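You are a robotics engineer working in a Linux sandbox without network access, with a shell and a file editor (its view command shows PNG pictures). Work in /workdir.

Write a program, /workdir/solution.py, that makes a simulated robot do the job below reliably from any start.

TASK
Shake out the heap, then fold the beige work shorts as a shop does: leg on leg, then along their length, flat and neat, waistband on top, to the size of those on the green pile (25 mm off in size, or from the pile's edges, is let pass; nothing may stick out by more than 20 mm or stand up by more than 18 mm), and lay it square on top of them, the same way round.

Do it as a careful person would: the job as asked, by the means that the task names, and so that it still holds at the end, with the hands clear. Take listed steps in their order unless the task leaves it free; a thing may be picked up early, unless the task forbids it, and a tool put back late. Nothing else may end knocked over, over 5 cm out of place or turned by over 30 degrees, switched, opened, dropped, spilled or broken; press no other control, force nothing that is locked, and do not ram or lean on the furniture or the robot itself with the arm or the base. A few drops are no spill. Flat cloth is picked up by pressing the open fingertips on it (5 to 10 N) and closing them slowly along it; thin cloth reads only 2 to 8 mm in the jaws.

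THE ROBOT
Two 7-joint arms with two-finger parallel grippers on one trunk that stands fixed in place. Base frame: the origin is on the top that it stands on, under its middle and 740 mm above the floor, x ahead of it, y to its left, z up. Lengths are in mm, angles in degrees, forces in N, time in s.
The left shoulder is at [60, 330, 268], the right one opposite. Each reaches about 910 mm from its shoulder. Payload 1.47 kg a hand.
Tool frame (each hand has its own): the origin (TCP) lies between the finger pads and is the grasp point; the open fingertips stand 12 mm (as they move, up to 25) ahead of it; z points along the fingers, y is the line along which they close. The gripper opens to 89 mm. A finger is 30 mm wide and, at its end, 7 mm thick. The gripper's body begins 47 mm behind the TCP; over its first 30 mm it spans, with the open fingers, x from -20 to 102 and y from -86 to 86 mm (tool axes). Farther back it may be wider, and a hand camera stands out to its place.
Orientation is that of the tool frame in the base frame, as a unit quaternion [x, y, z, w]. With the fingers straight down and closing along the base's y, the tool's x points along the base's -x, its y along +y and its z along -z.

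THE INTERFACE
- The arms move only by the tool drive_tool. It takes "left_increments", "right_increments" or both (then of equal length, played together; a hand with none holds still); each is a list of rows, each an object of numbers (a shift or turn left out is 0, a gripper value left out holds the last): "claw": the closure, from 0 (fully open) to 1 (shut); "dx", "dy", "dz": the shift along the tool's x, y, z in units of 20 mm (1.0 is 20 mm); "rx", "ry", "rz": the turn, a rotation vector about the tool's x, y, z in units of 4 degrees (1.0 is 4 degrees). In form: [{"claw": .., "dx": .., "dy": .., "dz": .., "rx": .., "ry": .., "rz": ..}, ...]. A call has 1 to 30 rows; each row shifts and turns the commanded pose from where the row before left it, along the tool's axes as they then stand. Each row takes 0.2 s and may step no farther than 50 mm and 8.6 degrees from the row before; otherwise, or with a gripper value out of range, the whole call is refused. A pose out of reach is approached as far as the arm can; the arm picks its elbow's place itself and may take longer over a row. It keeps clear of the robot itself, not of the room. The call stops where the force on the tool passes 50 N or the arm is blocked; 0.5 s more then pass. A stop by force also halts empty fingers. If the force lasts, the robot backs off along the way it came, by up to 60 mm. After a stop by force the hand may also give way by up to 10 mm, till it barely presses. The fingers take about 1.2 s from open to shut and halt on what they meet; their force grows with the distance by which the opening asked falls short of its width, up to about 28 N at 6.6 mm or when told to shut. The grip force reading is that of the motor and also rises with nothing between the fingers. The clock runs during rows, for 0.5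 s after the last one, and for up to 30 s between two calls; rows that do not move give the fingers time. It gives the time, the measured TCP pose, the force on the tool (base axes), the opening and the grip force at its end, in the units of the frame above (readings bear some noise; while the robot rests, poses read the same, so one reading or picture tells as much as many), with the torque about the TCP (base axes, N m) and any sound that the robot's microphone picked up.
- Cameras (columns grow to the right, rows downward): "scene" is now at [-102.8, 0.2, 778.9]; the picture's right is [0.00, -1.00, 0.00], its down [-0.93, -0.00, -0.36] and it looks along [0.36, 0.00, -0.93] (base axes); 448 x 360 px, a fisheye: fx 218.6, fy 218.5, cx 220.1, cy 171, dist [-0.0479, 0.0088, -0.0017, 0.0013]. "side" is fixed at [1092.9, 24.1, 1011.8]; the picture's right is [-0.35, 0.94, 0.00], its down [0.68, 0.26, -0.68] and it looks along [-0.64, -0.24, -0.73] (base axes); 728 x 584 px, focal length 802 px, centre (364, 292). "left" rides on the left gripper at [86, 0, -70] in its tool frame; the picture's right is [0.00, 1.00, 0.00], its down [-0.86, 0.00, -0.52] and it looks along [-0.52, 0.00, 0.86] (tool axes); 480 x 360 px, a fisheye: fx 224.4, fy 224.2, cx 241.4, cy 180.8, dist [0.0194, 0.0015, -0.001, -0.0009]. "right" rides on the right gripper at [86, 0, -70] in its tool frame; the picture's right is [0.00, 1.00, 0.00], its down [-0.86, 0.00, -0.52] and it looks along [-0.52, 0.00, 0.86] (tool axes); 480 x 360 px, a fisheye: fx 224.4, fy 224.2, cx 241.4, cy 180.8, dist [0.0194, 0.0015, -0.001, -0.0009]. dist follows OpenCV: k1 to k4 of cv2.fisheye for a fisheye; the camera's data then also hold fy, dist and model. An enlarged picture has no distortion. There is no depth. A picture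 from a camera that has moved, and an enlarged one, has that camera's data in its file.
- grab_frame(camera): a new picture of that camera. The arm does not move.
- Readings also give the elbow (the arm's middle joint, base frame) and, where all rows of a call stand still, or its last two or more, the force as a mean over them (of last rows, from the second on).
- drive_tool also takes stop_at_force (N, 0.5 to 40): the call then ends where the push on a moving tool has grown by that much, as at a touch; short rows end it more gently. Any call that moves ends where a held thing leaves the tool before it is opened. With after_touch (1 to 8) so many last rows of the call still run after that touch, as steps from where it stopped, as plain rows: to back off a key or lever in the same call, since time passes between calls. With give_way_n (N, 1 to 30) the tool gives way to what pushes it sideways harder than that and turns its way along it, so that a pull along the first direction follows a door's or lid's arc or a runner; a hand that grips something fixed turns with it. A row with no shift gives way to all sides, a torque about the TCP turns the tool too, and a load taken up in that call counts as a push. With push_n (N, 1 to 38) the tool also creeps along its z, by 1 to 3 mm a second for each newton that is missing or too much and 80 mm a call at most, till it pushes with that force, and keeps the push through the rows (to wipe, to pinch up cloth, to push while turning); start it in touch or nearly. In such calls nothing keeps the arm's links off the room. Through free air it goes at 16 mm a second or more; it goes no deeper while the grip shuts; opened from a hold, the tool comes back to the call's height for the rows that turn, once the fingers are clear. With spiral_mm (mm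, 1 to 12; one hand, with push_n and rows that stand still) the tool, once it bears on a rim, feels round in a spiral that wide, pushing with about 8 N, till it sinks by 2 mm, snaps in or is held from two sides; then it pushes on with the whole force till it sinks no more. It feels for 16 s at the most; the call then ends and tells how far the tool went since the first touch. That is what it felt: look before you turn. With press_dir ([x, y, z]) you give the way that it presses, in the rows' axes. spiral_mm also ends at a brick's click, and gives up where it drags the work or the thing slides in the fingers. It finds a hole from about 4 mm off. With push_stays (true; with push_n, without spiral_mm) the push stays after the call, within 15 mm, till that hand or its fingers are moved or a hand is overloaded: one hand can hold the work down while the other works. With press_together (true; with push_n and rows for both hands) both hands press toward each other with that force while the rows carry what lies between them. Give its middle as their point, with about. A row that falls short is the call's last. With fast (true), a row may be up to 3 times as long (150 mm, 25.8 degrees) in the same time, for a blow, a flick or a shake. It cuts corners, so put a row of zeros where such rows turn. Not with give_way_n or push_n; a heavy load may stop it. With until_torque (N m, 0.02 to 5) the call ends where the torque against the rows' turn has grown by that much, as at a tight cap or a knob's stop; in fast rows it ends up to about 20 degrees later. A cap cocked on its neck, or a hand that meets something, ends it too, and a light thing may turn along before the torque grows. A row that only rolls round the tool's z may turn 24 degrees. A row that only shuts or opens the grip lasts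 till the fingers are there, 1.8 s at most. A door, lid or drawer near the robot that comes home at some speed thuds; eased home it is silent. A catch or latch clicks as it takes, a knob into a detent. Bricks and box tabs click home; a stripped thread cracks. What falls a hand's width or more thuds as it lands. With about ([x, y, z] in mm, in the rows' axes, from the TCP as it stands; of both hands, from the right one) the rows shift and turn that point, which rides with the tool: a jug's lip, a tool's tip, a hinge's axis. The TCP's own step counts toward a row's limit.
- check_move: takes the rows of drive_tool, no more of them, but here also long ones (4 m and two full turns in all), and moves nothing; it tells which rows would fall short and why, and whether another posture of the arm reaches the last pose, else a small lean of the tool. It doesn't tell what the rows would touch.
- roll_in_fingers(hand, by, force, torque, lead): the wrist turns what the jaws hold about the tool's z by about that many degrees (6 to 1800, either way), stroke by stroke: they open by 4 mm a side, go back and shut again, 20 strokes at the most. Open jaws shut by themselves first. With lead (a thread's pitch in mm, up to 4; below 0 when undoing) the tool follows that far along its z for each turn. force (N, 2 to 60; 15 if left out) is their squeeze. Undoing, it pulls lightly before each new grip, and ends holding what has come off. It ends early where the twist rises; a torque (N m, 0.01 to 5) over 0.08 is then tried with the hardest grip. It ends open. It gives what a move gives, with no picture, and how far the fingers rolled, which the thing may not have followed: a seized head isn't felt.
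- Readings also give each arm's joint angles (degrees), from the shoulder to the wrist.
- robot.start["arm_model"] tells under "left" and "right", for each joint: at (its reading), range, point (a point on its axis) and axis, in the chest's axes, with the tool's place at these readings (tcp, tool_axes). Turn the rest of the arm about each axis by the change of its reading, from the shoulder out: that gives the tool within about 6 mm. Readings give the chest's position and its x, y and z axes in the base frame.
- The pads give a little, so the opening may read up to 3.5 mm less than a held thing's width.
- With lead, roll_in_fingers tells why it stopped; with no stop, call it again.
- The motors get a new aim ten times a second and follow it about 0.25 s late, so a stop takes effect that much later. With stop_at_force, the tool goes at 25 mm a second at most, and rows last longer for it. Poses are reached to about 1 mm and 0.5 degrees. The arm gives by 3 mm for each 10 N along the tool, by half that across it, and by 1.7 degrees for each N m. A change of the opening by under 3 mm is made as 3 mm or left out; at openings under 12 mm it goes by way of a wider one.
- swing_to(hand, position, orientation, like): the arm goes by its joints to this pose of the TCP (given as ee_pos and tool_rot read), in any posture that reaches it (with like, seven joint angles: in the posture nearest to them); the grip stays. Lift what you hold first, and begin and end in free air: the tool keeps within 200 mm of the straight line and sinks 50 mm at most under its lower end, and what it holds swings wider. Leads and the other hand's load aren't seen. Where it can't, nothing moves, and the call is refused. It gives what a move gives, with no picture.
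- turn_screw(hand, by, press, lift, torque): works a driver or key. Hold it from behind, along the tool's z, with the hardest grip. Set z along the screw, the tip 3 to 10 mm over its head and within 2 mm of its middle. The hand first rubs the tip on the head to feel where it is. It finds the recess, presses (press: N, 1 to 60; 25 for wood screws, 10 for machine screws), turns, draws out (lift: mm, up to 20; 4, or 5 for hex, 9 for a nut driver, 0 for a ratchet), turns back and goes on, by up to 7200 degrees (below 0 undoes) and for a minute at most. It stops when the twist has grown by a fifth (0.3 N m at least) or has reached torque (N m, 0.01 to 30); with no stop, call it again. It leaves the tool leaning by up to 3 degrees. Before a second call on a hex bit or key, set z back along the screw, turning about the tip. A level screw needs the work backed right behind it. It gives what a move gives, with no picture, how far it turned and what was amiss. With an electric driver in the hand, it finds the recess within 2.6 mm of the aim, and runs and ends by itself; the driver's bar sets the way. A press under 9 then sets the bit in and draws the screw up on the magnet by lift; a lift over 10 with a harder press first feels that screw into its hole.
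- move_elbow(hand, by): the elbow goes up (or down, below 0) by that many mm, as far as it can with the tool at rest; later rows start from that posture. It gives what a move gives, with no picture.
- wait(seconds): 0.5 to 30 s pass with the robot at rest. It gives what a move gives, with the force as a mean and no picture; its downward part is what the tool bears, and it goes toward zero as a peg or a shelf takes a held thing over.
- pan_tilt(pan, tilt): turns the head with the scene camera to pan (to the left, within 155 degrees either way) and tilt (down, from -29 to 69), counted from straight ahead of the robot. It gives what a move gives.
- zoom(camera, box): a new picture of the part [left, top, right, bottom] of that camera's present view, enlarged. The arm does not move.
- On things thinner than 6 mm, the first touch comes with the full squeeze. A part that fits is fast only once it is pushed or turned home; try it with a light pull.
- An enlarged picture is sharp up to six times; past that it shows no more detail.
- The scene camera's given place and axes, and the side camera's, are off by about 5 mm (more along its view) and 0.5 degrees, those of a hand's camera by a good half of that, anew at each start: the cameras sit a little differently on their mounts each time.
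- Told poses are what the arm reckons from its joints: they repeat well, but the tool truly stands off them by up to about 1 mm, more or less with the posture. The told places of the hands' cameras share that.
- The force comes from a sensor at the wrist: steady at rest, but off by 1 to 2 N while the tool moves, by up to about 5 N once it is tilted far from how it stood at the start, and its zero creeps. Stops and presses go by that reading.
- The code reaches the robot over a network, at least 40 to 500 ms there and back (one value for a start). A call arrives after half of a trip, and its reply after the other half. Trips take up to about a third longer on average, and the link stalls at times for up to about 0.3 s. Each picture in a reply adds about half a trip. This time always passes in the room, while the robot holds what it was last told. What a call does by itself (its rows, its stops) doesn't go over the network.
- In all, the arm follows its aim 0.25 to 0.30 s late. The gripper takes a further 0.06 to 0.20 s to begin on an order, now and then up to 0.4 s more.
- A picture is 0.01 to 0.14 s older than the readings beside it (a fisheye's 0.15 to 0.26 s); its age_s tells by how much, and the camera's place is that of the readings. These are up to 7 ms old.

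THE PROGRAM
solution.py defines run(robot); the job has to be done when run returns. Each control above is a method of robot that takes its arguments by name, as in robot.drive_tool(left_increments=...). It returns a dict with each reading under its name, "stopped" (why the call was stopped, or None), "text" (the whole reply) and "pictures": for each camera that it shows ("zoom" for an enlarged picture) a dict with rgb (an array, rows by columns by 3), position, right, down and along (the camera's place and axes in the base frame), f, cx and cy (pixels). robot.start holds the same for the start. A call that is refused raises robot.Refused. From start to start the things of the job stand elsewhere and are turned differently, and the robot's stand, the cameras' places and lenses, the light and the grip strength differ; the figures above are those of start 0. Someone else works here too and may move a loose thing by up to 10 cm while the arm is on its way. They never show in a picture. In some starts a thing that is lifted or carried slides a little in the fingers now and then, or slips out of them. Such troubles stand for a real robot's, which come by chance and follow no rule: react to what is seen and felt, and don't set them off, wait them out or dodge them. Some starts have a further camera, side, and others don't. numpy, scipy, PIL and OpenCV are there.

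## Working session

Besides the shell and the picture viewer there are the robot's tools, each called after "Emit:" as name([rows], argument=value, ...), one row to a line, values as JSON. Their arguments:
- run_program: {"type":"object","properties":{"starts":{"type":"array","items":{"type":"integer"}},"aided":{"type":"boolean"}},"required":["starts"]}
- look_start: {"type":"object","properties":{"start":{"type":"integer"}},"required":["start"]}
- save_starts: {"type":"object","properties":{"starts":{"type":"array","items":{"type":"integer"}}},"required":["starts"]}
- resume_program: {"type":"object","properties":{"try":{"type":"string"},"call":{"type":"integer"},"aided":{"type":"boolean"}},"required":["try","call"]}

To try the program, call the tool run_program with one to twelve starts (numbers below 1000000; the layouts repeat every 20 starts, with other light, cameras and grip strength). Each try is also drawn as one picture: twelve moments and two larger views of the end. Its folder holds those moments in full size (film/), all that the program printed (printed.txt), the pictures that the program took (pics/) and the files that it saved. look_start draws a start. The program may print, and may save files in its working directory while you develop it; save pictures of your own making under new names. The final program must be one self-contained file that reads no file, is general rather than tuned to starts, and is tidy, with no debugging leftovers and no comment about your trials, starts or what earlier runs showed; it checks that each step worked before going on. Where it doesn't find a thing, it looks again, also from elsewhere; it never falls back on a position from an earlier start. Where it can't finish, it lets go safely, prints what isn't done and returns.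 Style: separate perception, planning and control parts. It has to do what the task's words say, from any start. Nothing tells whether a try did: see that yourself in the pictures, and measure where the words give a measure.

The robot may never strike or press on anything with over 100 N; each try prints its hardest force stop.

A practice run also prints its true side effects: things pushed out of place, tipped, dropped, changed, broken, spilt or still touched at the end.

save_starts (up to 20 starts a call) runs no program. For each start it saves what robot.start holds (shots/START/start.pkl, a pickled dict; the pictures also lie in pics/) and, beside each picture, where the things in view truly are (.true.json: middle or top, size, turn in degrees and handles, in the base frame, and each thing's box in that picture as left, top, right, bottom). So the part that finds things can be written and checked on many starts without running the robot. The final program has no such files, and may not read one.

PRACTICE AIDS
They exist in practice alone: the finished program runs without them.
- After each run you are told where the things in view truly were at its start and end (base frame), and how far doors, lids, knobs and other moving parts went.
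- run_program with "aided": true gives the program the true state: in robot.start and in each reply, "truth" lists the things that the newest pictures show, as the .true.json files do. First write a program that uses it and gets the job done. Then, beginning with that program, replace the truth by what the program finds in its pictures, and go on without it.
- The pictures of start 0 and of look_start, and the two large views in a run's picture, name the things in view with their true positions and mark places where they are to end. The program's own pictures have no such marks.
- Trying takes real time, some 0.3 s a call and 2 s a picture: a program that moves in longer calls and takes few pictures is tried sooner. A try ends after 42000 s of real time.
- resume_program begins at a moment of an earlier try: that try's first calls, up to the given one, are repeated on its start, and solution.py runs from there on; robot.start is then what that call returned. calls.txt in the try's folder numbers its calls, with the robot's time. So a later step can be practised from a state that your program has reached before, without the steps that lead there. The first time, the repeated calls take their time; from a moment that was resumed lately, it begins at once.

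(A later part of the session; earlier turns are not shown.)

```bash
cd /workdir; ls; ls runs | tail -20; wc -l dev/*.py; cat dev/a_head.py
```

```text
dev
pics
runs
shots
solution.py
start0
tmp
015_start15
015_start17
015_start19
015_start2
015_start4
015_start5
015_start7
015_start9
016_start0
016_start1
016_start10
016_start11
016_start12
016_start15
016_start19
016_start2
016_start4
016_start5
016_start7
016_start8
  169 dev/a_head.py
  145 dev/b_see.py
   69 dev/base0.py
   84 dev/base1.py
  149 dev/c_arms.py
   15 dev/cam.py
  140 dev/ctl.py
  299 dev/d_job.py
   57 dev/kin.py
   52 dev/mock.py
   13 dev/mont.py
   46 dev/see1.py
    7 dev/t_guard.py
   12 dev/t_kin.py
   30 dev/v.py
   41 dev/x_exp.py
   21 dev/z_debug.py
 1349 total
import cv2
import numpy as np
from scipy import ndimage as ndi
from scipy.spatial.distance import cdist
from scipy.spatial.transform import Rotation as Rot

HANDS = ('left', 'right')
BASE = {'left': np.array([60., 330.]), 'right': np.array([60., -330.])}
WALL_Y = -480.
HAND_OUTLINE = np.array([[0, 86, -60], [0, -86, -60], [115, 25, -70], [115, -25, -70]])
SEEDS = {'left': [11, -25, 0, 115, 0, 90, 0], 'right': [-60, -40, 55, 110, 32, 96, 0], 'stretched': [30, 15, 0, 80, 0, 90, 0]}


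def other(hand):
    return HANDS[hand == 'left']


def unit(v):
    v = np.asarray(v, float)
    return v / (np.linalg.norm(v, axis=-1, keepdims=True) + 1e-9)


def heading(deg):
    return np.array([np.cos(np.radians(deg)), np.sin(np.radians(deg))])


def bearing(v):
    return np.degrees(np.arctan2(v[1], v[0]))


def left_of(v):
    return np.stack([-v[..., 1], v[..., 0]], -1)


def near_angle(angle, to, period=360.):
    return to + (angle - to + period / 2) % period - period / 2


def pose(xy, z, yaw, lean=(0., 0.)):
    """A hand pose. yaw: where its camera side faces; lean: where the fingers point, in degrees off the plumb line."""
    return np.array([xy[0], xy[1], z, yaw, lean[0], lean[1]], float)


def reach(hand, xy, z, yaw, lean=(0., 0.)):
    """That pose, with the fingers leaning to or from the shoulder as much as the arm needs to get there."""
    out = np.asarray(xy, float) - BASE[hand]
    given = np.dot(lean, unit(out))
    extra = np.array(sorted(np.arange(-45., 91 - given), key=abs))
    sin, cos = np.sin(np.radians(given + extra)), np.cos(np.radians(given + extra))
    wrist = np.hypot(np.linalg.norm(out) - 247 * sin - 76 * cos, z - 268 + 247 * cos - 76 * sin)
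    strain = np.maximum(0, np.maximum(wrist - 612, 200 - wrist))
    yaw = np.clip(yaw, bearing(out) - 150, bearing(out) + 150)
    return pose(xy, z, yaw, lean + extra[np.argmin(strain)] * unit(out))


def rotation(p):
    upright = Rot.from_euler('ZY', [p[3] + 180, 180], degrees=True)
    return Rot.from_rotvec([p[5], -p[4], 0], degrees=True) * upright


def pose_of(position, quaternion, yaw_near):
    turn = Rot.from_quat(quaternion)
    finger = turn.apply([0, 0, 1])
    lean = unit(finger[:2]) * np.degrees(np.arccos(np.clip(-finger[2], -1, 1)))
    side = (Rot.from_rotvec([-lean[1], lean[0], 0], degrees=True) * turn).apply([1, 0, 0])
    return pose(position, position[2], near_angle(bearing(side), yaw_near), lean)


def sample(ways, step, turn):
    """Cuts the hands' waypoints into equally many short steps."""
    paths = {hand: [] for hand in ways}
    for i in range(1, len(next(iter(ways.values())))):
        legs = {hand: way[i] - way[i - 1] for hand, way in ways.items()}
        n = max(max(np.linalg.norm(d[:3]) / step, (abs(d[3]) + np.linalg.norm(d[4:])) / turn) for d in legs.values())
        n = max(1, int(np.ceil(n)))
        for hand, d in legs.items():
            paths[hand] += [ways[hand][i - 1] + d * k / n for k in range(1, n + 1)]
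    return paths


class Chain:
    """One arm's kinematics, to foresee where its elbow goes along a path."""

    def __init__(self, hand, start):
        model, chest = start['arm_model'][hand], np.array(start['chest position'])
        self.hand, self.obstacle = hand, None
        self.points, self.axes = np.array(model['point']) + chest, unit(model['axis'])
        self.zero, self.range = np.array(model['at']), np.array(model['range'])
        self.tcp, self.tool = np.array(model['tcp']) + chest, np.array(model['tool_axes']).T

    def forward(self, q):
        turns = Rot.from_rotvec(self.axes * np.radians(q - self.zero)[:, None]).as_matrix()
        frame, shift, points, axes = np.eye(3), np.zeros(3), [], []
        for point, axis, turn in zip(self.points, self.axes, turns):
            points.append(frame @ point + shift)
            axes.append(frame @ axis)
            shift, frame = shift + frame @ (point - turn @ point), frame @ turn
        return frame @ self.tcp + shift, frame @ self.tool, np.array(points), np.array(axes)

    def yaw_guess(self, q):
        """The hand's yaw, counted on past half a turn as the last joint is."""
        tcp, tool, _, _ = self.forward(np.r_[q[:6], 0])
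        untwisted = pose_of(tcp, Rot.from_matrix(tool).as_quat(), bearing(tcp[:2] - BASE[self.hand]))
        return untwisted[3] + (q[6] if self.hand == 'left' else -q[6])

    def solve(self, q, target, rounds=3, elbow_y=None):
        """Least joint motion to the target, if asked with the elbow at elbow_y. Gives the joints and the miss."""
        goal = rotation(target).as_matrix()
        for _ in range(rounds):
            tcp, tool, points, axes = self.forward(q)
            error = np.r_[(target[:3] - tcp) / 300, Rot.from_matrix(goal @ tool.T).as_rotvec()]
            jac = np.vstack([np.cross(axes, tcp - points).T / 300, axes.T])
            if elbow_y is not None:
                error = np.r_[error, (elbow_y - points[3, 1]) / 600]
                jac = np.vstack([jac, np.r_[np.cross(axes[:3], points[3] - points[:3])[:, 1] / 600, np.zeros(4)]])
            step = np.degrees(jac.T @ np.linalg.solve(jac @ jac.T + 1e-4 * np.eye(len(jac)), error))
            q = np.clip(q + step * min(1, 20 / (np.abs(step).max() + 1e-9)), *self.range.T)
        return q, 300 * np.linalg.norm(error[:6])

    def body(self, q):
        """Points along the arm's links, from the elbow's housing on, and round its hand."""
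        tcp, tool, points, axes = self.forward(q)
        elbow, wrist = points[3], points[5]
        links = [np.linspace(elbow - 70 * axes[3], points[4], 5), np.linspace(elbow, points[4], 5), points[6],
                 np.linspace(points[1], elbow, 4), np.linspace(wrist, tcp - 110 * tool[:, 2], 3)]
        return np.vstack(links), tcp + HAND_OUTLINE @ tool.T

    def room(self, q):
        """How far (about mm) this posture is from the wall, the head's pole, the other arm and the joints' ends."""
        links, hand = self.body(q)
        ends = np.minimum(q - self.range[:, 0], self.range[:, 1] - q).min()
        rooms = [links[:, 1].min() - 45 - WALL_Y, np.hypot(links[:11, 0], links[:11, 1]).min() - 70,
                 hand[:, 1].min() - WALL_Y - 10, links[5, 2] - 200, 8 * (ends - 3), 5 * (q[3] - 25), 5 * (q[5] - 5)]
        if self.obstacle is not None:
            rooms += [cdist(links, self.obstacle).min() - 100, cdist(hand, self.obstacle).min() - 55]
        return min(rooms)

    def room_along(self, q, path):
        least = self.room(q)
        for target in path:
            q, miss = self.solve(q, target)
            least = min(least, self.room(q), 100 - 20 * miss)
        return least

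    def postures(self, target, seed):
        """Elbow-up postures that reach the target, with the elbow at different places."""
        q = np.array(SEEDS[seed], float)
        tcp, tool, points, _ = self.forward(q)
        first = pose_of(tcp, Rot.from_matrix(tool).as_quat(), 0)
        twist = np.clip(first[3] - target[3], -170, 170)
        q[6] += twist if self.hand == 'right' else -twist
        first[3] -= twist
        for between in np.linspace(first, target, 12):
            q, _ = self.solve(q, between, 3, points[3, 1] if seed == 'right' else None)
        middle = self.forward(q)[2][3, 1]
        return [self.solve(self.solve(q, target, 10, middle + shift)[0], target)[0] for shift in range(-100, 101, 25)]

    def best_posture(self, ways, now=None, stretched=False):
        """The posture to begin these waypoints in, and the least room along them."""
        path = sample({self.hand: np.array([ways[0], *ways])}, 60, 15)[self.hand]
        options = []
        for q in self.postures(ways[0], 'stretched' if stretched else self.hand):
            room, effort = self.room_along(q, path), 0
            if now is not None:
                room = min(room, min(self.room(k) for k in np.linspace(now, q, 8)[1:]) + 25)
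                effort = np.abs(q - now)[:3].max()
            options.append((min(room, 60) - .05 * abs(q[4]) - .08 * effort, room, q))
        _, room, q = max(options, key=lambda option: option[0])
        return q, room
```

```bash
cd /workdir; cat dev/b_see.py dev/c_arms.py
```

```text
# ---------------------------------------------------------------- perception

ORIGIN = np.array([40., -500.])
GRID = np.stack(np.meshgrid(np.arange(760.), np.arange(1260.), indexing='ij'), -1) + ORIGIN
TINTS = {'table': (-.25, .22), 'beige': (.17, -.39), 'green': (-.18, -.3), 'grey': (0, -.02), 'yellow': (.2, -1.5),
         'wood': (.55, -.45)}


def camera_axes(picture):
    return np.array([picture['right'], picture['down'], picture['along']])


def project(picture, xy, z):
    points = np.concatenate([xy, np.full_like(xy[..., :1], z)], -1)
    q = (points - picture['position']) @ camera_axes(picture).T
    if picture.get('model') == 'fisheye':
        radius = np.hypot(q[..., 0], q[..., 1]) + 1e-9
        angle = np.arctan2(radius, q[..., 2])
        scale = angle * np.polyval([*picture['dist'][::-1], 1], angle ** 2) / radius
    else:
        scale = 1 / np.maximum(q[..., 2], 1e-3)
    return np.stack([picture['cx'] + picture['f'] * scale * q[..., 0],
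                     picture['cy'] + picture.get('fy', picture['f']) * scale * q[..., 1]], -1)


def plan_view(pictures, z):
    """The pictures laid on the level z, 1 mm a pixel; later ones cover earlier ones."""
    view = np.zeros((*GRID.shape[:2], 3), np.float32)
    best = np.full(GRID.shape[:2], -1.)
    for i, picture in enumerate(pictures):
        uv = project(picture, GRID, z).astype(np.float32)
        rows, columns = picture['rgb'].shape[:2]
        inside = np.minimum(np.minimum(uv[..., 0], columns - 1 - uv[..., 0]), np.minimum(uv[..., 1], rows - 1 - uv[..., 1]))
        rank = np.where(inside > 1, inside + 1000 * (i > 0), -1)
        warped = cv2.remap(picture['rgb'], uv[..., 0], uv[..., 1], cv2.INTER_CUBIC)
        view[rank > best] = warped[rank > best]
        best = np.maximum(best, rank)
    return view


def at(image, xy):
    """The image's values at these places of the table."""
    index = np.moveaxis(np.asarray(xy) - ORIGIN, -1, 0)
    return ndi.map_coordinates(np.asarray(image, np.float32), index, order=1, mode='nearest')


def sort_colours(view):
    """A mask for each tint, after taking out the colour cast by the blue table."""
    light = np.log(cv2.GaussianBlur(view, (0, 0), 1.2) + 4)
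    tint = light[..., [0, 2]] - light[..., 1:2]
    lit = view.max(-1) > 22
    blue = lit & (tint[..., 1] - tint[..., 0] > .25)
    if blue.sum() > 5000:
        tint -= np.clip(np.median(tint[blue], 0) - TINTS['table'], -.15, .15) * .7
    weight = np.array([1.5, 1], np.float32)
    nearest = np.argmin([np.linalg.norm((tint - np.float32(t)) * weight, axis=-1) for t in TINTS.values()], 0)
    return {name: lit & (nearest == i) for i, name in enumerate(TINTS)}


def disc(radius):
    return cv2.getStructuringElement(cv2.MORPH_ELLIPSE, (2 * radius + 1,) * 2)


def largest(mask, within=True):
    mask = cv2.morphologyEx(mask.astype(np.uint8), cv2.MORPH_OPEN, disc(3))
    mask = cv2.morphologyEx(mask, cv2.MORPH_CLOSE, disc(2))
    labels, count = ndi.label(mask)
    if count == 0:
        return mask > 0
    sizes = ndi.sum(mask & within, labels, np.arange(1, count + 1))
    return ndi.binary_fill_holes(labels == 1 + np.argmax(sizes))


def far_edge(table):
    """How far ahead the table's top ends."""
    band = (GRID[0, :, 1] > -440) & (GRID[0, :, 1] < 400)
    share = table[:, band].mean(1)
    return GRID[np.flatnonzero(ndi.minimum_filter1d(share, 5) > .1).max(initial=0), 0, 0] + 3


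def outline(mask):
    """The mask's rim in steps of 1 mm, counter-clockwise."""
    rim = max(cv2.findContours(mask.astype(np.uint8), cv2.RETR_EXTERNAL, cv2.CHAIN_APPROX_NONE)[0], key=len)
    rim = ndi.gaussian_filter1d(rim[:, 0, ::-1] + ORIGIN, 2, axis=0, mode='wrap')
    if np.sum(rim[:, 0] * np.roll(rim[:, 1], -1) - rim[:, 1] * np.roll(rim[:, 0], -1)) < 0:
        rim = rim[::-1]
    rim = np.vstack([rim, rim[:1]])
    along = np.r_[0, np.cumsum(np.linalg.norm(np.diff(rim, axis=0), axis=1))]
    return np.stack([np.interp(np.arange(along[-1]), along, rim[:, k]) for k in (0, 1)], -1)


class Spot:
    """A place on the outline, and the way from it into the cloth."""

    def __init__(self, tip, inward):
        self.tip, self.inward = tip, inward


class Corner(Spot):
    def __init__(self, rim, index):
        near, far = ([rim[(index + sense * np.arange(*span)) % len(rim)] for sense in (1, -1)] for span in ((5, 17), (6, 32)))
        self.edges = [unit(arm[-4:].mean(0) - arm[:4].mean(0)) for arm in near]
        self.angle = np.degrees(np.arccos(np.clip(self.edges[0] @ self.edges[1], -1, 1)))
        inward = unit(unit(far[0].mean(0) - rim[index]) + unit(far[1].mean(0) - rim[index]))
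        super().__init__(rim[index] - 2 * inward, inward)
        self.waist, self.band = 0., left_of(inward)

    def examine(self, picture):
        """Finds out from an enlargement whether the waistband ends here, and on which side it runs."""
        light = np.log(picture['rgb'].mean(-1, dtype=np.float32) + 8)
        strengths = [self.stitching(picture, light, edge, sense) for edge, sense in zip(self.edges, (1, -1))]
        self.waist = max(strengths)
        self.band = left_of(self.inward) * (-1 if strengths[0] > strengths[1] else 1)

    def stitching(self, picture, light, edge, sense):
        """Over how many mm the waistband's double line of stitches runs beside this edge."""
        along, across = np.meshgrid(np.arange(-6., 44), np.arange(24., 52, .5), indexing='ij')
        best = 0
        for skew in range(-24, 25, 4):
            way = heading(bearing(edge) + skew)
            uv = project(picture, self.tip + along[..., None] * way + across[..., None] * sense * left_of(way), 5)
            strip = ndi.gaussian_filter(ndi.map_coordinates(light, [uv[..., 1], uv[..., 0]], order=1), (3, 1))
            for half in (4, 5, 6):
                outer, first, middle, second, inner = (strip[:, 12 + k * half:44 + k * half] for k in range(-2, 3))
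                depth = np.minimum(np.minimum(outer, middle) - first, np.minimum(inner, middle) - second)
                depth = ndi.maximum_filter1d(depth, 3, axis=1)
                best = max(best, np.clip((depth - .004) / .02, 0, 1).sum(0).max())
        return best


def corners(rim):
    ahead, behind = unit(np.roll(rim, -18, 0) - rim), unit(rim - np.roll(rim, 18, 0))
    bend = np.degrees(np.arctan2(np.sum(left_of(behind) * ahead, 1), np.sum(ahead * behind, 1)))
    peaks = (bend > 35) & (bend == ndi.maximum_filter1d(bend, 41, mode='wrap'))
    return [Corner(rim, i) for i in np.flatnonzero(peaks)]


def box_round(picture, middle, radius):
    """The box in the picture that holds this much of the table round a place."""
    uv = project(picture, middle + radius * np.array([[1., 1], [1, -1], [-1, 1], [-1, -1]]), 5)
    rows, columns = picture['rgb'].shape[:2]
    low = np.clip(uv.min(0), 0, [columns - 30, rows - 30])
    return np.r_[low, np.clip(uv.max(0), low + 30, [columns, rows])].round().astype(int).tolist()


# ---------------------------------------------------------------- control

class Setback(Exception):
    """A step did not go as it should."""


class Refusal(Setback):
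    """The robot would not begin a step."""


class Arms:
    def __init__(self, robot):
        self.robot, self.state = robot, robot.start
        self.chains = {hand: Chain(hand, robot.start) for hand in HANDS}
        self.holding, self.stretched = set(), set()

    def read(self, hand, name):
        return np.array(self.state[f'{hand}_{name}'], float)

    def pose(self, hand, yaw_near=None):
        if yaw_near is None:
            yaw_near = self.chains[hand].yaw_guess(self.read(hand, 'joint angles'))
        return pose_of(self.read(hand, 'ee_pos'), self.read(hand, 'tool_rot'), yaw_near)

    def call(self, name, **arguments):
        try:
            self.state = getattr(self.robot, name)(**arguments)
        except self.robot.Refused as refusal:
            raise Refusal(f'{name} was refused: {refusal}')
        return self.state['stopped']

    def check_hold(self):
        for hand in self.holding:
            if self.read(hand, 'width') < 1:
                raise Setback(f'the {hand} hand has lost the shorts')

    def rows(self, hand, path, claw):
        place, turn, rows = self.read(hand, 'ee_pos'), Rot.from_quat(self.read(hand, 'tool_rot')), []
        for target in path:
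            shift = turn.inv().apply(target[:3] - place) / 20
            spin = (turn.inv() * rotation(target)).as_rotvec(degrees=True) / 4
            rows.append(dict(zip(('dx', 'dy', 'dz', 'rx', 'ry', 'rz'), map(float, (*shift, *spin)))))
            place, turn = target[:3], rotation(target)
        if claw is not None:
            rows[0]['claw'] = float(claw)
        return rows

    def move(self, goals, step=45., turn=8., opening=None, **options):
        """Straight legs through each hand's waypoints, played together. True if a touch that was asked for ended it."""
        paths = sample({hand: np.vstack([self.pose(hand), ways]) for hand, ways in goals.items()}, step, turn)
        claw = None if opening is None else 1 - opening / 89
        for first in range(0, len(next(iter(paths.values()))), 30):
            parts = {hand: path[first:first + 30] for hand, path in paths.items()}
            for hand, part in parts.items():
                self.make_room(hand, part)
            rows = {f'{hand}_increments': self.rows(hand, part, claw) for hand, part in parts.items()}
            stopped = self.call('drive_tool', **rows, **options)
            self.check_hold()
            if stopped and 'stop_at_force' in options and 'as was asked' in stopped:
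                return True
            if stopped:
                raise Setback(stopped)
            for hand, part in parts.items():
                if np.linalg.norm(part[-1][:3] - self.read(hand, 'ee_pos')) > 15:
                    raise Setback(f'the {hand} arm fell short')
        return False

    def make_room(self, hand, path):
        """Takes another posture first if the present one would run into something along this path."""
        chain, joints = self.chains[hand], self.read(hand, 'joint angles')
        chain.obstacle = None
        room = chain.room_along(joints, sample({hand: np.array([self.pose(hand), *path])}, 45, 10)[hand])
        if room < min(15, chain.room(joints) - 5):
            ways = [self.pose(hand), *path]
            better = chain.best_posture(ways, joints, hand in self.stretched)[1]
            log('make_room', hand, room, better)
            if max(room, better) < -10:
                raise Setback(f'the {hand} arm has no room for its move')
            if better > room + 10:
                self.swing(hand, ways)

    def foresee(self, hand, ways, others_joints=None):
        """The posture to begin these waypoints in and the least room along them, with the other arm at rest."""
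        if others_joints is None:
            others_joints = self.read(other(hand), 'joint angles')
        self.chains[hand].obstacle = self.chains[other(hand)].body(others_joints)[0]
        return self.chains[hand].best_posture(ways, self.read(hand, 'joint angles'), hand in self.stretched)

    def swing(self, hand, ways):
        self.chains[hand].obstacle = None
        joints, _ = self.chains[hand].best_posture(ways, self.read(hand, 'joint angles'), hand in self.stretched)
        stopped = self.call('swing_to', hand=hand, position=ways[0][:3].tolist(),
                            orientation=rotation(ways[0]).as_quat().tolist(), like=joints.tolist())
        if stopped:
            raise Setback(stopped)
        self.check_hold()

    def begin(self, hand, ways):
        """Goes through free air to the first waypoint, in the posture that suits all of them."""
        try:
            self.swing(hand, ways)
        except Refusal:
            log('refused', hand, ways[0])
            middle = (self.pose(hand) + ways[0]) / 2
            out = middle[:2] - BASE[hand]
            self.swing(hand, [reach(hand, BASE[hand] + unit(out) * max(np.linalg.norm(out), 430), 380, middle[3])])
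            try:
                self.swing(hand, ways)
            except Refusal:
                self.move({hand: ways[:1]})

    def jaws(self, openings):
        self.call('drive_tool', **{f'{hand}_increments': [{'claw': float(1 - mm / 89)}] for hand, mm in openings.items()})

    def pinch(self, spots, opening, inwards=None, sweep=0., force=7):
        """Presses the open fingertips on the cloth at these poses and closes them along it."""
        self.move({hand: [spot] for hand, spot in spots.items()}, opening=opening)
        rows = {}
        for hand, spot in spots.items():
            rows[hand] = [{'claw': 1 - opening / 89}] * 4
            if sweep:
                shift = sweep * np.sign(inwards[hand] @ rotation(spot).apply([0, 1, 0])[:2]) / 80
                rows[hand] += [{'claw': float(1 - mm / 89), 'dy': float(shift)} for mm in np.linspace(opening, 12, 5)[1:]]
            rows[hand] += [{'claw': 1.}]
        self.call('drive_tool', push_n=force, **{f'{hand}_increments': rows[hand] for hand in spots})
        self.move({hand: [self.pose(hand) + [0, 0, 8, 0, 0, 0]] for hand in spots})
        self.holding |= set(spots)
        self.tighten()

    def tighten(self):
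        """Jaws that have halted before their full squeeze are eased and shut again."""
        for _ in range(3):
            self.check_hold()
            weak = [hand for hand in self.holding if self.read(hand, 'grasp_force') < 14]
            if not weak:
                return
            self.jaws({hand: self.read(hand, 'width') + 3 for hand in weak})
            self.jaws({hand: 0 for hand in weak})

    def release(self, hands=HANDS, opening=30):
        self.holding -= set(hands)
        self.jaws({hand: opening for hand in hands})

    def rise(self, hands=HANDS, z=220):
        low = {hand: self.pose(hand) for hand in hands if self.pose(hand)[2] < z - 10}
        if low:
            self.move({hand: [reach(hand, p[:2], z, p[3], p[4:])] for hand, p in low.items()})
```

```bash
cd /workdir; cat dev/d_job.py
```

```text
# ---------------------------------------------------------------- planning

PARK = {'left': pose((330, 470), 400, 0), 'right': pose((250, -335), 850, 0, (70, 0))}
LOOKOUT = pose((335, -100), 500, 0, (15, 0))
SIDE = {'left': 1, 'right': -1}
OPENING, INSET, TOUCH_Z, HOVER_Z = 32., 11., 40., 180.
PILE_TOP = 32.
CAMERA = (86, 0, -70)


class Scene:
    """The shorts on the table, as one look from above shows them."""

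    def __init__(self, pictures):
        self.view = plan_view(pictures, 5)
        self.colours = sort_colours(self.view)
        self.edge = far_edge(self.colours['table'])
        self.cloth = largest(self.colours['beige'], (GRID[..., 0] < self.edge - 10) & (GRID[..., 1] < 400))
        self.points = GRID[self.cloth]
        if len(self.points) < 10000:
            raise Setback('the shorts are not in sight')
        self.rim = outline(self.cloth)
        self.corners = corners(self.rim)


class Frame:
    """Axes on the table: along the shorts from the waist to the hems, and across them to the left."""

    def __init__(self, origin, angle):
        self.origin, self.angle = origin, angle
        self.axes = np.array([heading(angle), heading(angle + 90)])

    def local(self, xy):
        return (xy - self.origin) @ self.axes.T

    def place(self, along, across):
        return self.origin + np.array([along, across]) @ self.axes


def square_to_right_edge(rim, most_x=np.inf):
    """The frame of folded shorts: at their near end, on their straight right edge."""
    rim = rim[rim[:, 0] < most_x]
    counts = []
    for angle in np.arange(-30, 30.1, .5):
        across = rim @ heading(angle + 90)
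        counts.append((np.clip(1 - (across - np.percentile(across, 3)) / 6, 0, 1).sum(), angle))
    angle = max(counts)[1]
    local = Frame(np.zeros(2), angle).local(rim)
    right = np.percentile(local[:, 1], 8)
    near = np.percentile(local[(local[:, 1] > right + 25) & (local[:, 1] < right + 150), 0], 20)
    return Frame(Frame(np.zeros(2), angle).place(near, right), angle)


class Pile:
    def __init__(self, pictures):
        self.view = plan_view(pictures, PILE_TOP)
        green = largest(sort_colours(self.view)['green'])
        if green.sum() < 30000:
            raise Setback('the green pile is not in sight')
        self.points, self.rim = GRID[green], outline(green)
        self.frame = square_to_right_edge(self.rim)
        local = self.frame.local(self.rim)
        self.length, self.width = np.percentile(local[:, 0], 90), np.percentile(local[:, 1], 98)


def mirror_frame(scene, left, right):
    """The frame on the middle of the waist about which the outline is most alike, and how far its halves differ."""
    rim = scene.rim[scene.rim[:, 0] < scene.edge - 15][::3]
    gap = ndi.distance_transform_edt(scene.cloth) + ndi.distance_transform_edt(~scene.cloth)
    options = []
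    for turn in np.arange(-6, 6.1, .5):
        angle = bearing(left - right) - 90 + turn
        for shift in range(-12, 13, 2):
            frame = Frame((left + right) / 2 + shift * heading(angle + 90), angle)
            mirrored = frame.origin + (frame.local(rim) * [1, -1]) @ frame.axes
            misses = at(gap, mirrored[mirrored[:, 0] < scene.edge - 15])
            options.append((misses.mean(), np.percentile(misses, 95), frame))
    _, miss, frame = min(options, key=lambda option: option[0])
    return frame, miss


def edge_point(scene, frame, along, side):
    """Where the outline's left (1) or right (-1) edge is, so far from the waist, and the way into the cloth."""
    local = frame.local(scene.rim)
    ends = [side * (side * local[np.abs(local[:, 0] - s) < 2, 1]).max() for s in (along - 15, along, along + 15)]
    edge = unit(frame.place(along + 15, ends[2]) - frame.place(along - 15, ends[0]))
    return Spot(frame.place(along, ends[1]), -side * left_of(edge))


def tiles(picture, points, size=430):
    """Boxes in the picture whose enlargements cover these places of the table."""
    low, high = points.min(0) - 25, points.max(0) + 25
    cuts = [np.linspace(a, b, 1 + int(np.ceil((b - a) / size))) for a, b in zip(low, high)]
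    rows, columns = picture['rgb'].shape[:2]
    for xs in zip(cuts[0], cuts[0][1:]):
        for ys in zip(cuts[1], cuts[1][1:]):
            uv = project(picture, np.array([[x, y] for x in xs for y in ys]), 5)
            box = np.clip([uv.min(0) - 3, uv.max(0) + 3], 0, [columns, rows])
            if (box[1] - box[0]).min() > 20:
                yield box.ravel().round().astype(int).tolist()


def natural_yaw(hand, xy):
    return bearing(np.asarray(xy) - BASE[hand])


class Grip:
    """A hand's pinch of a spot on the outline, with the jaws closing along the way into the cloth."""

    def __init__(self, hand, spot, flipped=False, inset=INSET):
        self.hand, self.spot, self.xy = hand, spot, spot.tip + inset * spot.inward
        natural = natural_yaw(hand, self.xy)
        self.yaw = near_angle(bearing(spot.inward) + 90, natural, 180)
        if flipped:
            self.yaw -= 180 * np.sign(self.yaw - natural)

    def above(self, z):
        return reach(self.hand, self.xy, z, self.yaw)

    def watching(self):
        """The pose in which the hand's camera is straight above the spot."""
        above = self.above(HOVER_Z)
        return reach(self.hand, self.spot.tip - rotation(above).apply(CAMERA)[:2], HOVER_Z, self.yaw)

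    def turned(self, direction, to, xy):
        """The hand's yaw that turns this direction of the pinched cloth to that bearing, with the hand at xy."""
        return near_angle(self.yaw + to - bearing(direction), natural_yaw(self.hand, xy))


def trail_path(grip, edge, pile, twist):
    """Hanging from one hand, and from there drawn out along the table."""
    hand = grip.hand
    far, left = min(edge - 90, 520), pile.frame.origin[1]
    first, last = {'left': ((far, -270), (290, min(left - 60, 210))), 'right': ((far, left - 100), (350, -350))}[hand]
    first, last = np.array(first), np.array(last)
    yaw = grip.turned(grip.spot.inward, bearing(last - first) + twist, (420, -80))
    return [reach(hand, (420, -80), 720, yaw, (25, -25 * SIDE[hand])), reach(hand, first, 700, yaw),
            *[reach(hand, first + share * (last - first), z, yaw) for share, z in ((.3, 500), (.65, 260), (1, 45))]]


def waist_pose(grip, x, z, middle, span):
    xy = (x, middle + SIDE[grip.hand] * span / 2)
    return reach(grip.hand, xy, z, grip.turned(grip.spot.band, -110 * SIDE[grip.hand], (400, xy[1])))


# ---------------------------------------------------------------- the job

class Job:
    def __init__(self, robot):
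        self.robot, self.arms = robot, Arms(robot)
        self.grips, self.pile, self.edge = {}, None, None

    def park(self, hand):
        if hand not in self.arms.holding and np.linalg.norm(self.arms.pose(hand) - PARK[hand]) > 10:
            self.arms.rise([hand])
            self.arms.begin(hand, [PARK[hand]])

    def enlarge(self, hand, box):
        return self.robot.zoom(camera=hand, box=box)['pictures']['zoom']

    def look(self, hand, where, kind):
        self.arms.rise([hand])
        self.arms.begin(hand, [where])
        self.arms.jaws({hand: 80})
        self.seen = self.robot.grab_frame(camera=hand)
        wide = self.seen['pictures'][hand]
        return kind([wide] + [self.enlarge(hand, box) for box in tiles(wide, kind([wide]).points)]), wide

    def survey(self):
        hand = 'left' if 'right' in self.arms.holding else 'right'
        self.park(other(hand))
        scene, wide = self.look(hand, LOOKOUT, Scene)
        self.edge = self.edge or scene.edge
        held = [self.arms.pose(hand)[:2] for hand in self.arms.holding]
        scene.corners = [corner for corner in scene.corners if corner.tip[0] < self.edge - 5
                         and all(np.linalg.norm(corner.tip - xy) > 150 for xy in held)]
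        for corner in scene.corners:
            corner.picture = self.enlarge(hand, box_round(wide, corner.tip + 30 * corner.inward, 65))
            corner.examine(corner.picture)
        return scene

    def find_pile(self, near):
        self.pile, _ = self.look('left', pose(near - [110, 0], 480, 0, (15, 0)), Pile)

    def confirm(self, grip):
        """Looks at the spot from straight above, and moves the grip to where the spot is now."""
        wide = self.robot.grab_frame(camera=grip.hand)['pictures'][grip.hand]
        scene = Scene([wide, self.enlarge(grip.hand, box_round(wide, grip.spot.tip, 70))])
        places = scene.rim
        if isinstance(grip.spot, Corner):
            places = np.array([[0, 0]] + [c.tip for c in scene.corners if c.inward @ grip.spot.inward > .7])
        shift = min(places - grip.spot.tip, key=np.linalg.norm)
        log('confirm', grip.hand, grip.spot.tip, shift)
        if np.linalg.norm(shift) > 25:
            raise Setback('the shorts are not where they were')
        grip.xy = grip.xy + shift

    def take(self, grips, later=None, **options):
        for grip in grips:
            ways = [grip.watching(), grip.above(90), grip.above(TOUCH_Z), *(later or {}).get(grip.hand, [])]
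            self.arms.begin(grip.hand, ways)
        self.arms.jaws({grip.hand: 70 for grip in grips})
        for grip in grips:
            self.confirm(grip)
        self.arms.move({grip.hand: [grip.above(90)] for grip in grips}, opening=OPENING)
        self.arms.pinch({grip.hand: grip.above(TOUCH_Z) for grip in grips}, OPENING,
                        {grip.hand: grip.spot.inward for grip in grips}, **options)
        self.grips.update({grip.hand: grip for grip in grips})

    def let_go(self, hands=HANDS):
        self.arms.release(hands)
        self.arms.rise(hands)
        self.arms.stretched = set()

    def best_grip(self, hands, spot):
        options = []
        for hand in hands:
            rest = None if other(hand) in self.arms.holding else self.arms.chains[other(hand)].best_posture([PARK[other(hand)]])[0]
            for flipped in (False, True):
                grip = Grip(hand, spot, flipped)
                ways = [grip.watching(), grip.above(90), grip.above(TOUCH_Z)]
                room = self.arms.foresee(hand, ways, rest)[1]
                options.append((min(room, 40) - 3 * np.linalg.norm(ways[-1][4:]) - 5 * flipped, grip))
        return max(options, key=lambda option: option[0])

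    def trail(self, grip, twist):
        hand, ways = grip.hand, trail_path(grip, self.edge, self.pile, twist)
        self.park(other(hand))
        raised = reach(hand, (self.arms.pose(hand)[:2] + ways[0][:2]) / 2, 400, self.arms.pose(hand)[3])
        self.arms.move({hand: [raised]})
        log('trail', hand, twist, ways[0])
        self.arms.begin(hand, [raised, *ways])
        self.arms.move({hand: ways[:1]})
        self.arms.move({hand: [ways[0] - [0, 0, 70, 0, 0, 0], ways[0]] * 2}, step=100, fast=True)
        self.arms.move({hand: ways[1:2]})
        self.arms.call('wait', seconds=.5)
        brief(self.robot.grab_frame(camera='scene'))
        self.arms.move({hand: ways[2:]})

    def spread(self):
        """With a waist corner in each hand: stretches the waistband, shakes, and draws the shorts onto the table."""
        middle = min(-15, self.pile.frame.origin[1] - 305)
        waist_x = max(self.edge - 475, 60 + np.sqrt(210 ** 2 - (158 + middle) ** 2))

        def both(points, span):
            return {hand: [waist_pose(self.grips[hand], x, z, middle, span) for x, z in points] for hand in HANDS}

        span = min(280, np.linalg.norm(self.arms.pose('left')[:2] - self.arms.pose('right')[:2]))
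        self.arms.move({hand: [reach(hand, self.arms.pose(hand)[:2], 200, self.arms.pose(hand)[3])] for hand in HANDS})
        self.arms.move(both([(420, 560)], span))
        self.arms.move({'left': both([(420, 560)], 500)['left']}, step=10, stop_at_force=3)
        span = self.arms.pose('left')[1] - self.arms.pose('right')[1] - 6
        log('span', span)
        self.arms.move(both([(420, 560)], span))
        self.arms.move(both([(490, 500), (410, 570)] * 2 + [(420, 560)], span), step=120, fast=True)
        path = both([(self.edge + 60, 520), (self.edge + 50, 90), (400, 60), (waist_x, 42)], span)
        for hand in HANDS:
            self.arms.begin(hand, [self.arms.pose(hand), *path[hand]])
        brief(self.robot.zoom(camera='scene', box=[90, 10, 390, 310]))
        self.arms.move(path, step=35)
        self.let_go()

    def fold_legs(self, scene, frame, corner, **options):
        along = min(420, frame.local(np.array([scene.edge - 30, frame.origin[1] - 270]))[0])
        grips = [Grip('left', corner), Grip('right', edge_point(scene, frame, along, -1))]
        path = {}
        for grip in grips:
            s, r = frame.local(grip.xy) * [1, -1]
            way = [Frame.place(frame, s, -(r - 8 * angle / 180) * heading(angle)[0]) for angle in range(15, 181, 15)]
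            heights = 36 + 100 * np.sin(np.radians(range(15, 181, 15)))
            turn = near_angle(-2 * (bearing(grip.spot.inward) - frame.angle - 90), 0)
            path[grip.hand] = [reach(grip.hand, xy, z, grip.yaw + turn * (i + 1) / 12) for i, (xy, z) in enumerate(zip(way, heights))]
        self.take(grips[::-1], path, **options)
        self.arms.move(path, step=30)
        self.let_go()

    def fold_onto_pile(self, scene, **options):
        frame, pile = square_to_right_edge(scene.rim, scene.edge - 15), self.pile
        along = pile.length - 5
        grips = [Grip(hand, edge_point(scene, frame, along, SIDE[hand])) for hand in HANDS]
        log('half', frame.origin, frame.angle, [g.spot.tip for g in grips])
        lift, lay = {}, {}
        for grip in grips:
            across = frame.local(grip.xy)[1] - 6 * SIDE[grip.hand]
            lean, yaw = -25 * SIDE[grip.hand] * pile.frame.axes[1], pile.frame.angle
            lift[grip.hand] = [reach(grip.hand, frame.place(along - 20, across), z, grip.yaw, lean * share) for z, share in ((100, .3), (370, 1))]
            points = [(-40, 370), (-30, 320), (along - 50, 100), (along - 15, 70)]
            lay[grip.hand] = [reach(grip.hand, pile.frame.place(s, across + 4), z, yaw, lean) for s, z in points]
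        self.arms.stretched = {'right'}
        self.take(grips[::-1], {hand: lift[hand] + lay[hand] for hand in HANDS}, **options)
        self.arms.move(lift, step=30)
        brief(self.robot.zoom(camera='scene', box=[90, 10, 390, 310]))
        self.arms.move({hand: lay[hand][:1] for hand in HANDS}, step=30)
        self.arms.call('wait', seconds=1)
        brief(self.robot.zoom(camera='scene', box=[40, 10, 300, 270]))
        self.arms.move({hand: lay[hand][1:] for hand in HANDS}, step=25)
        self.let_go()
```

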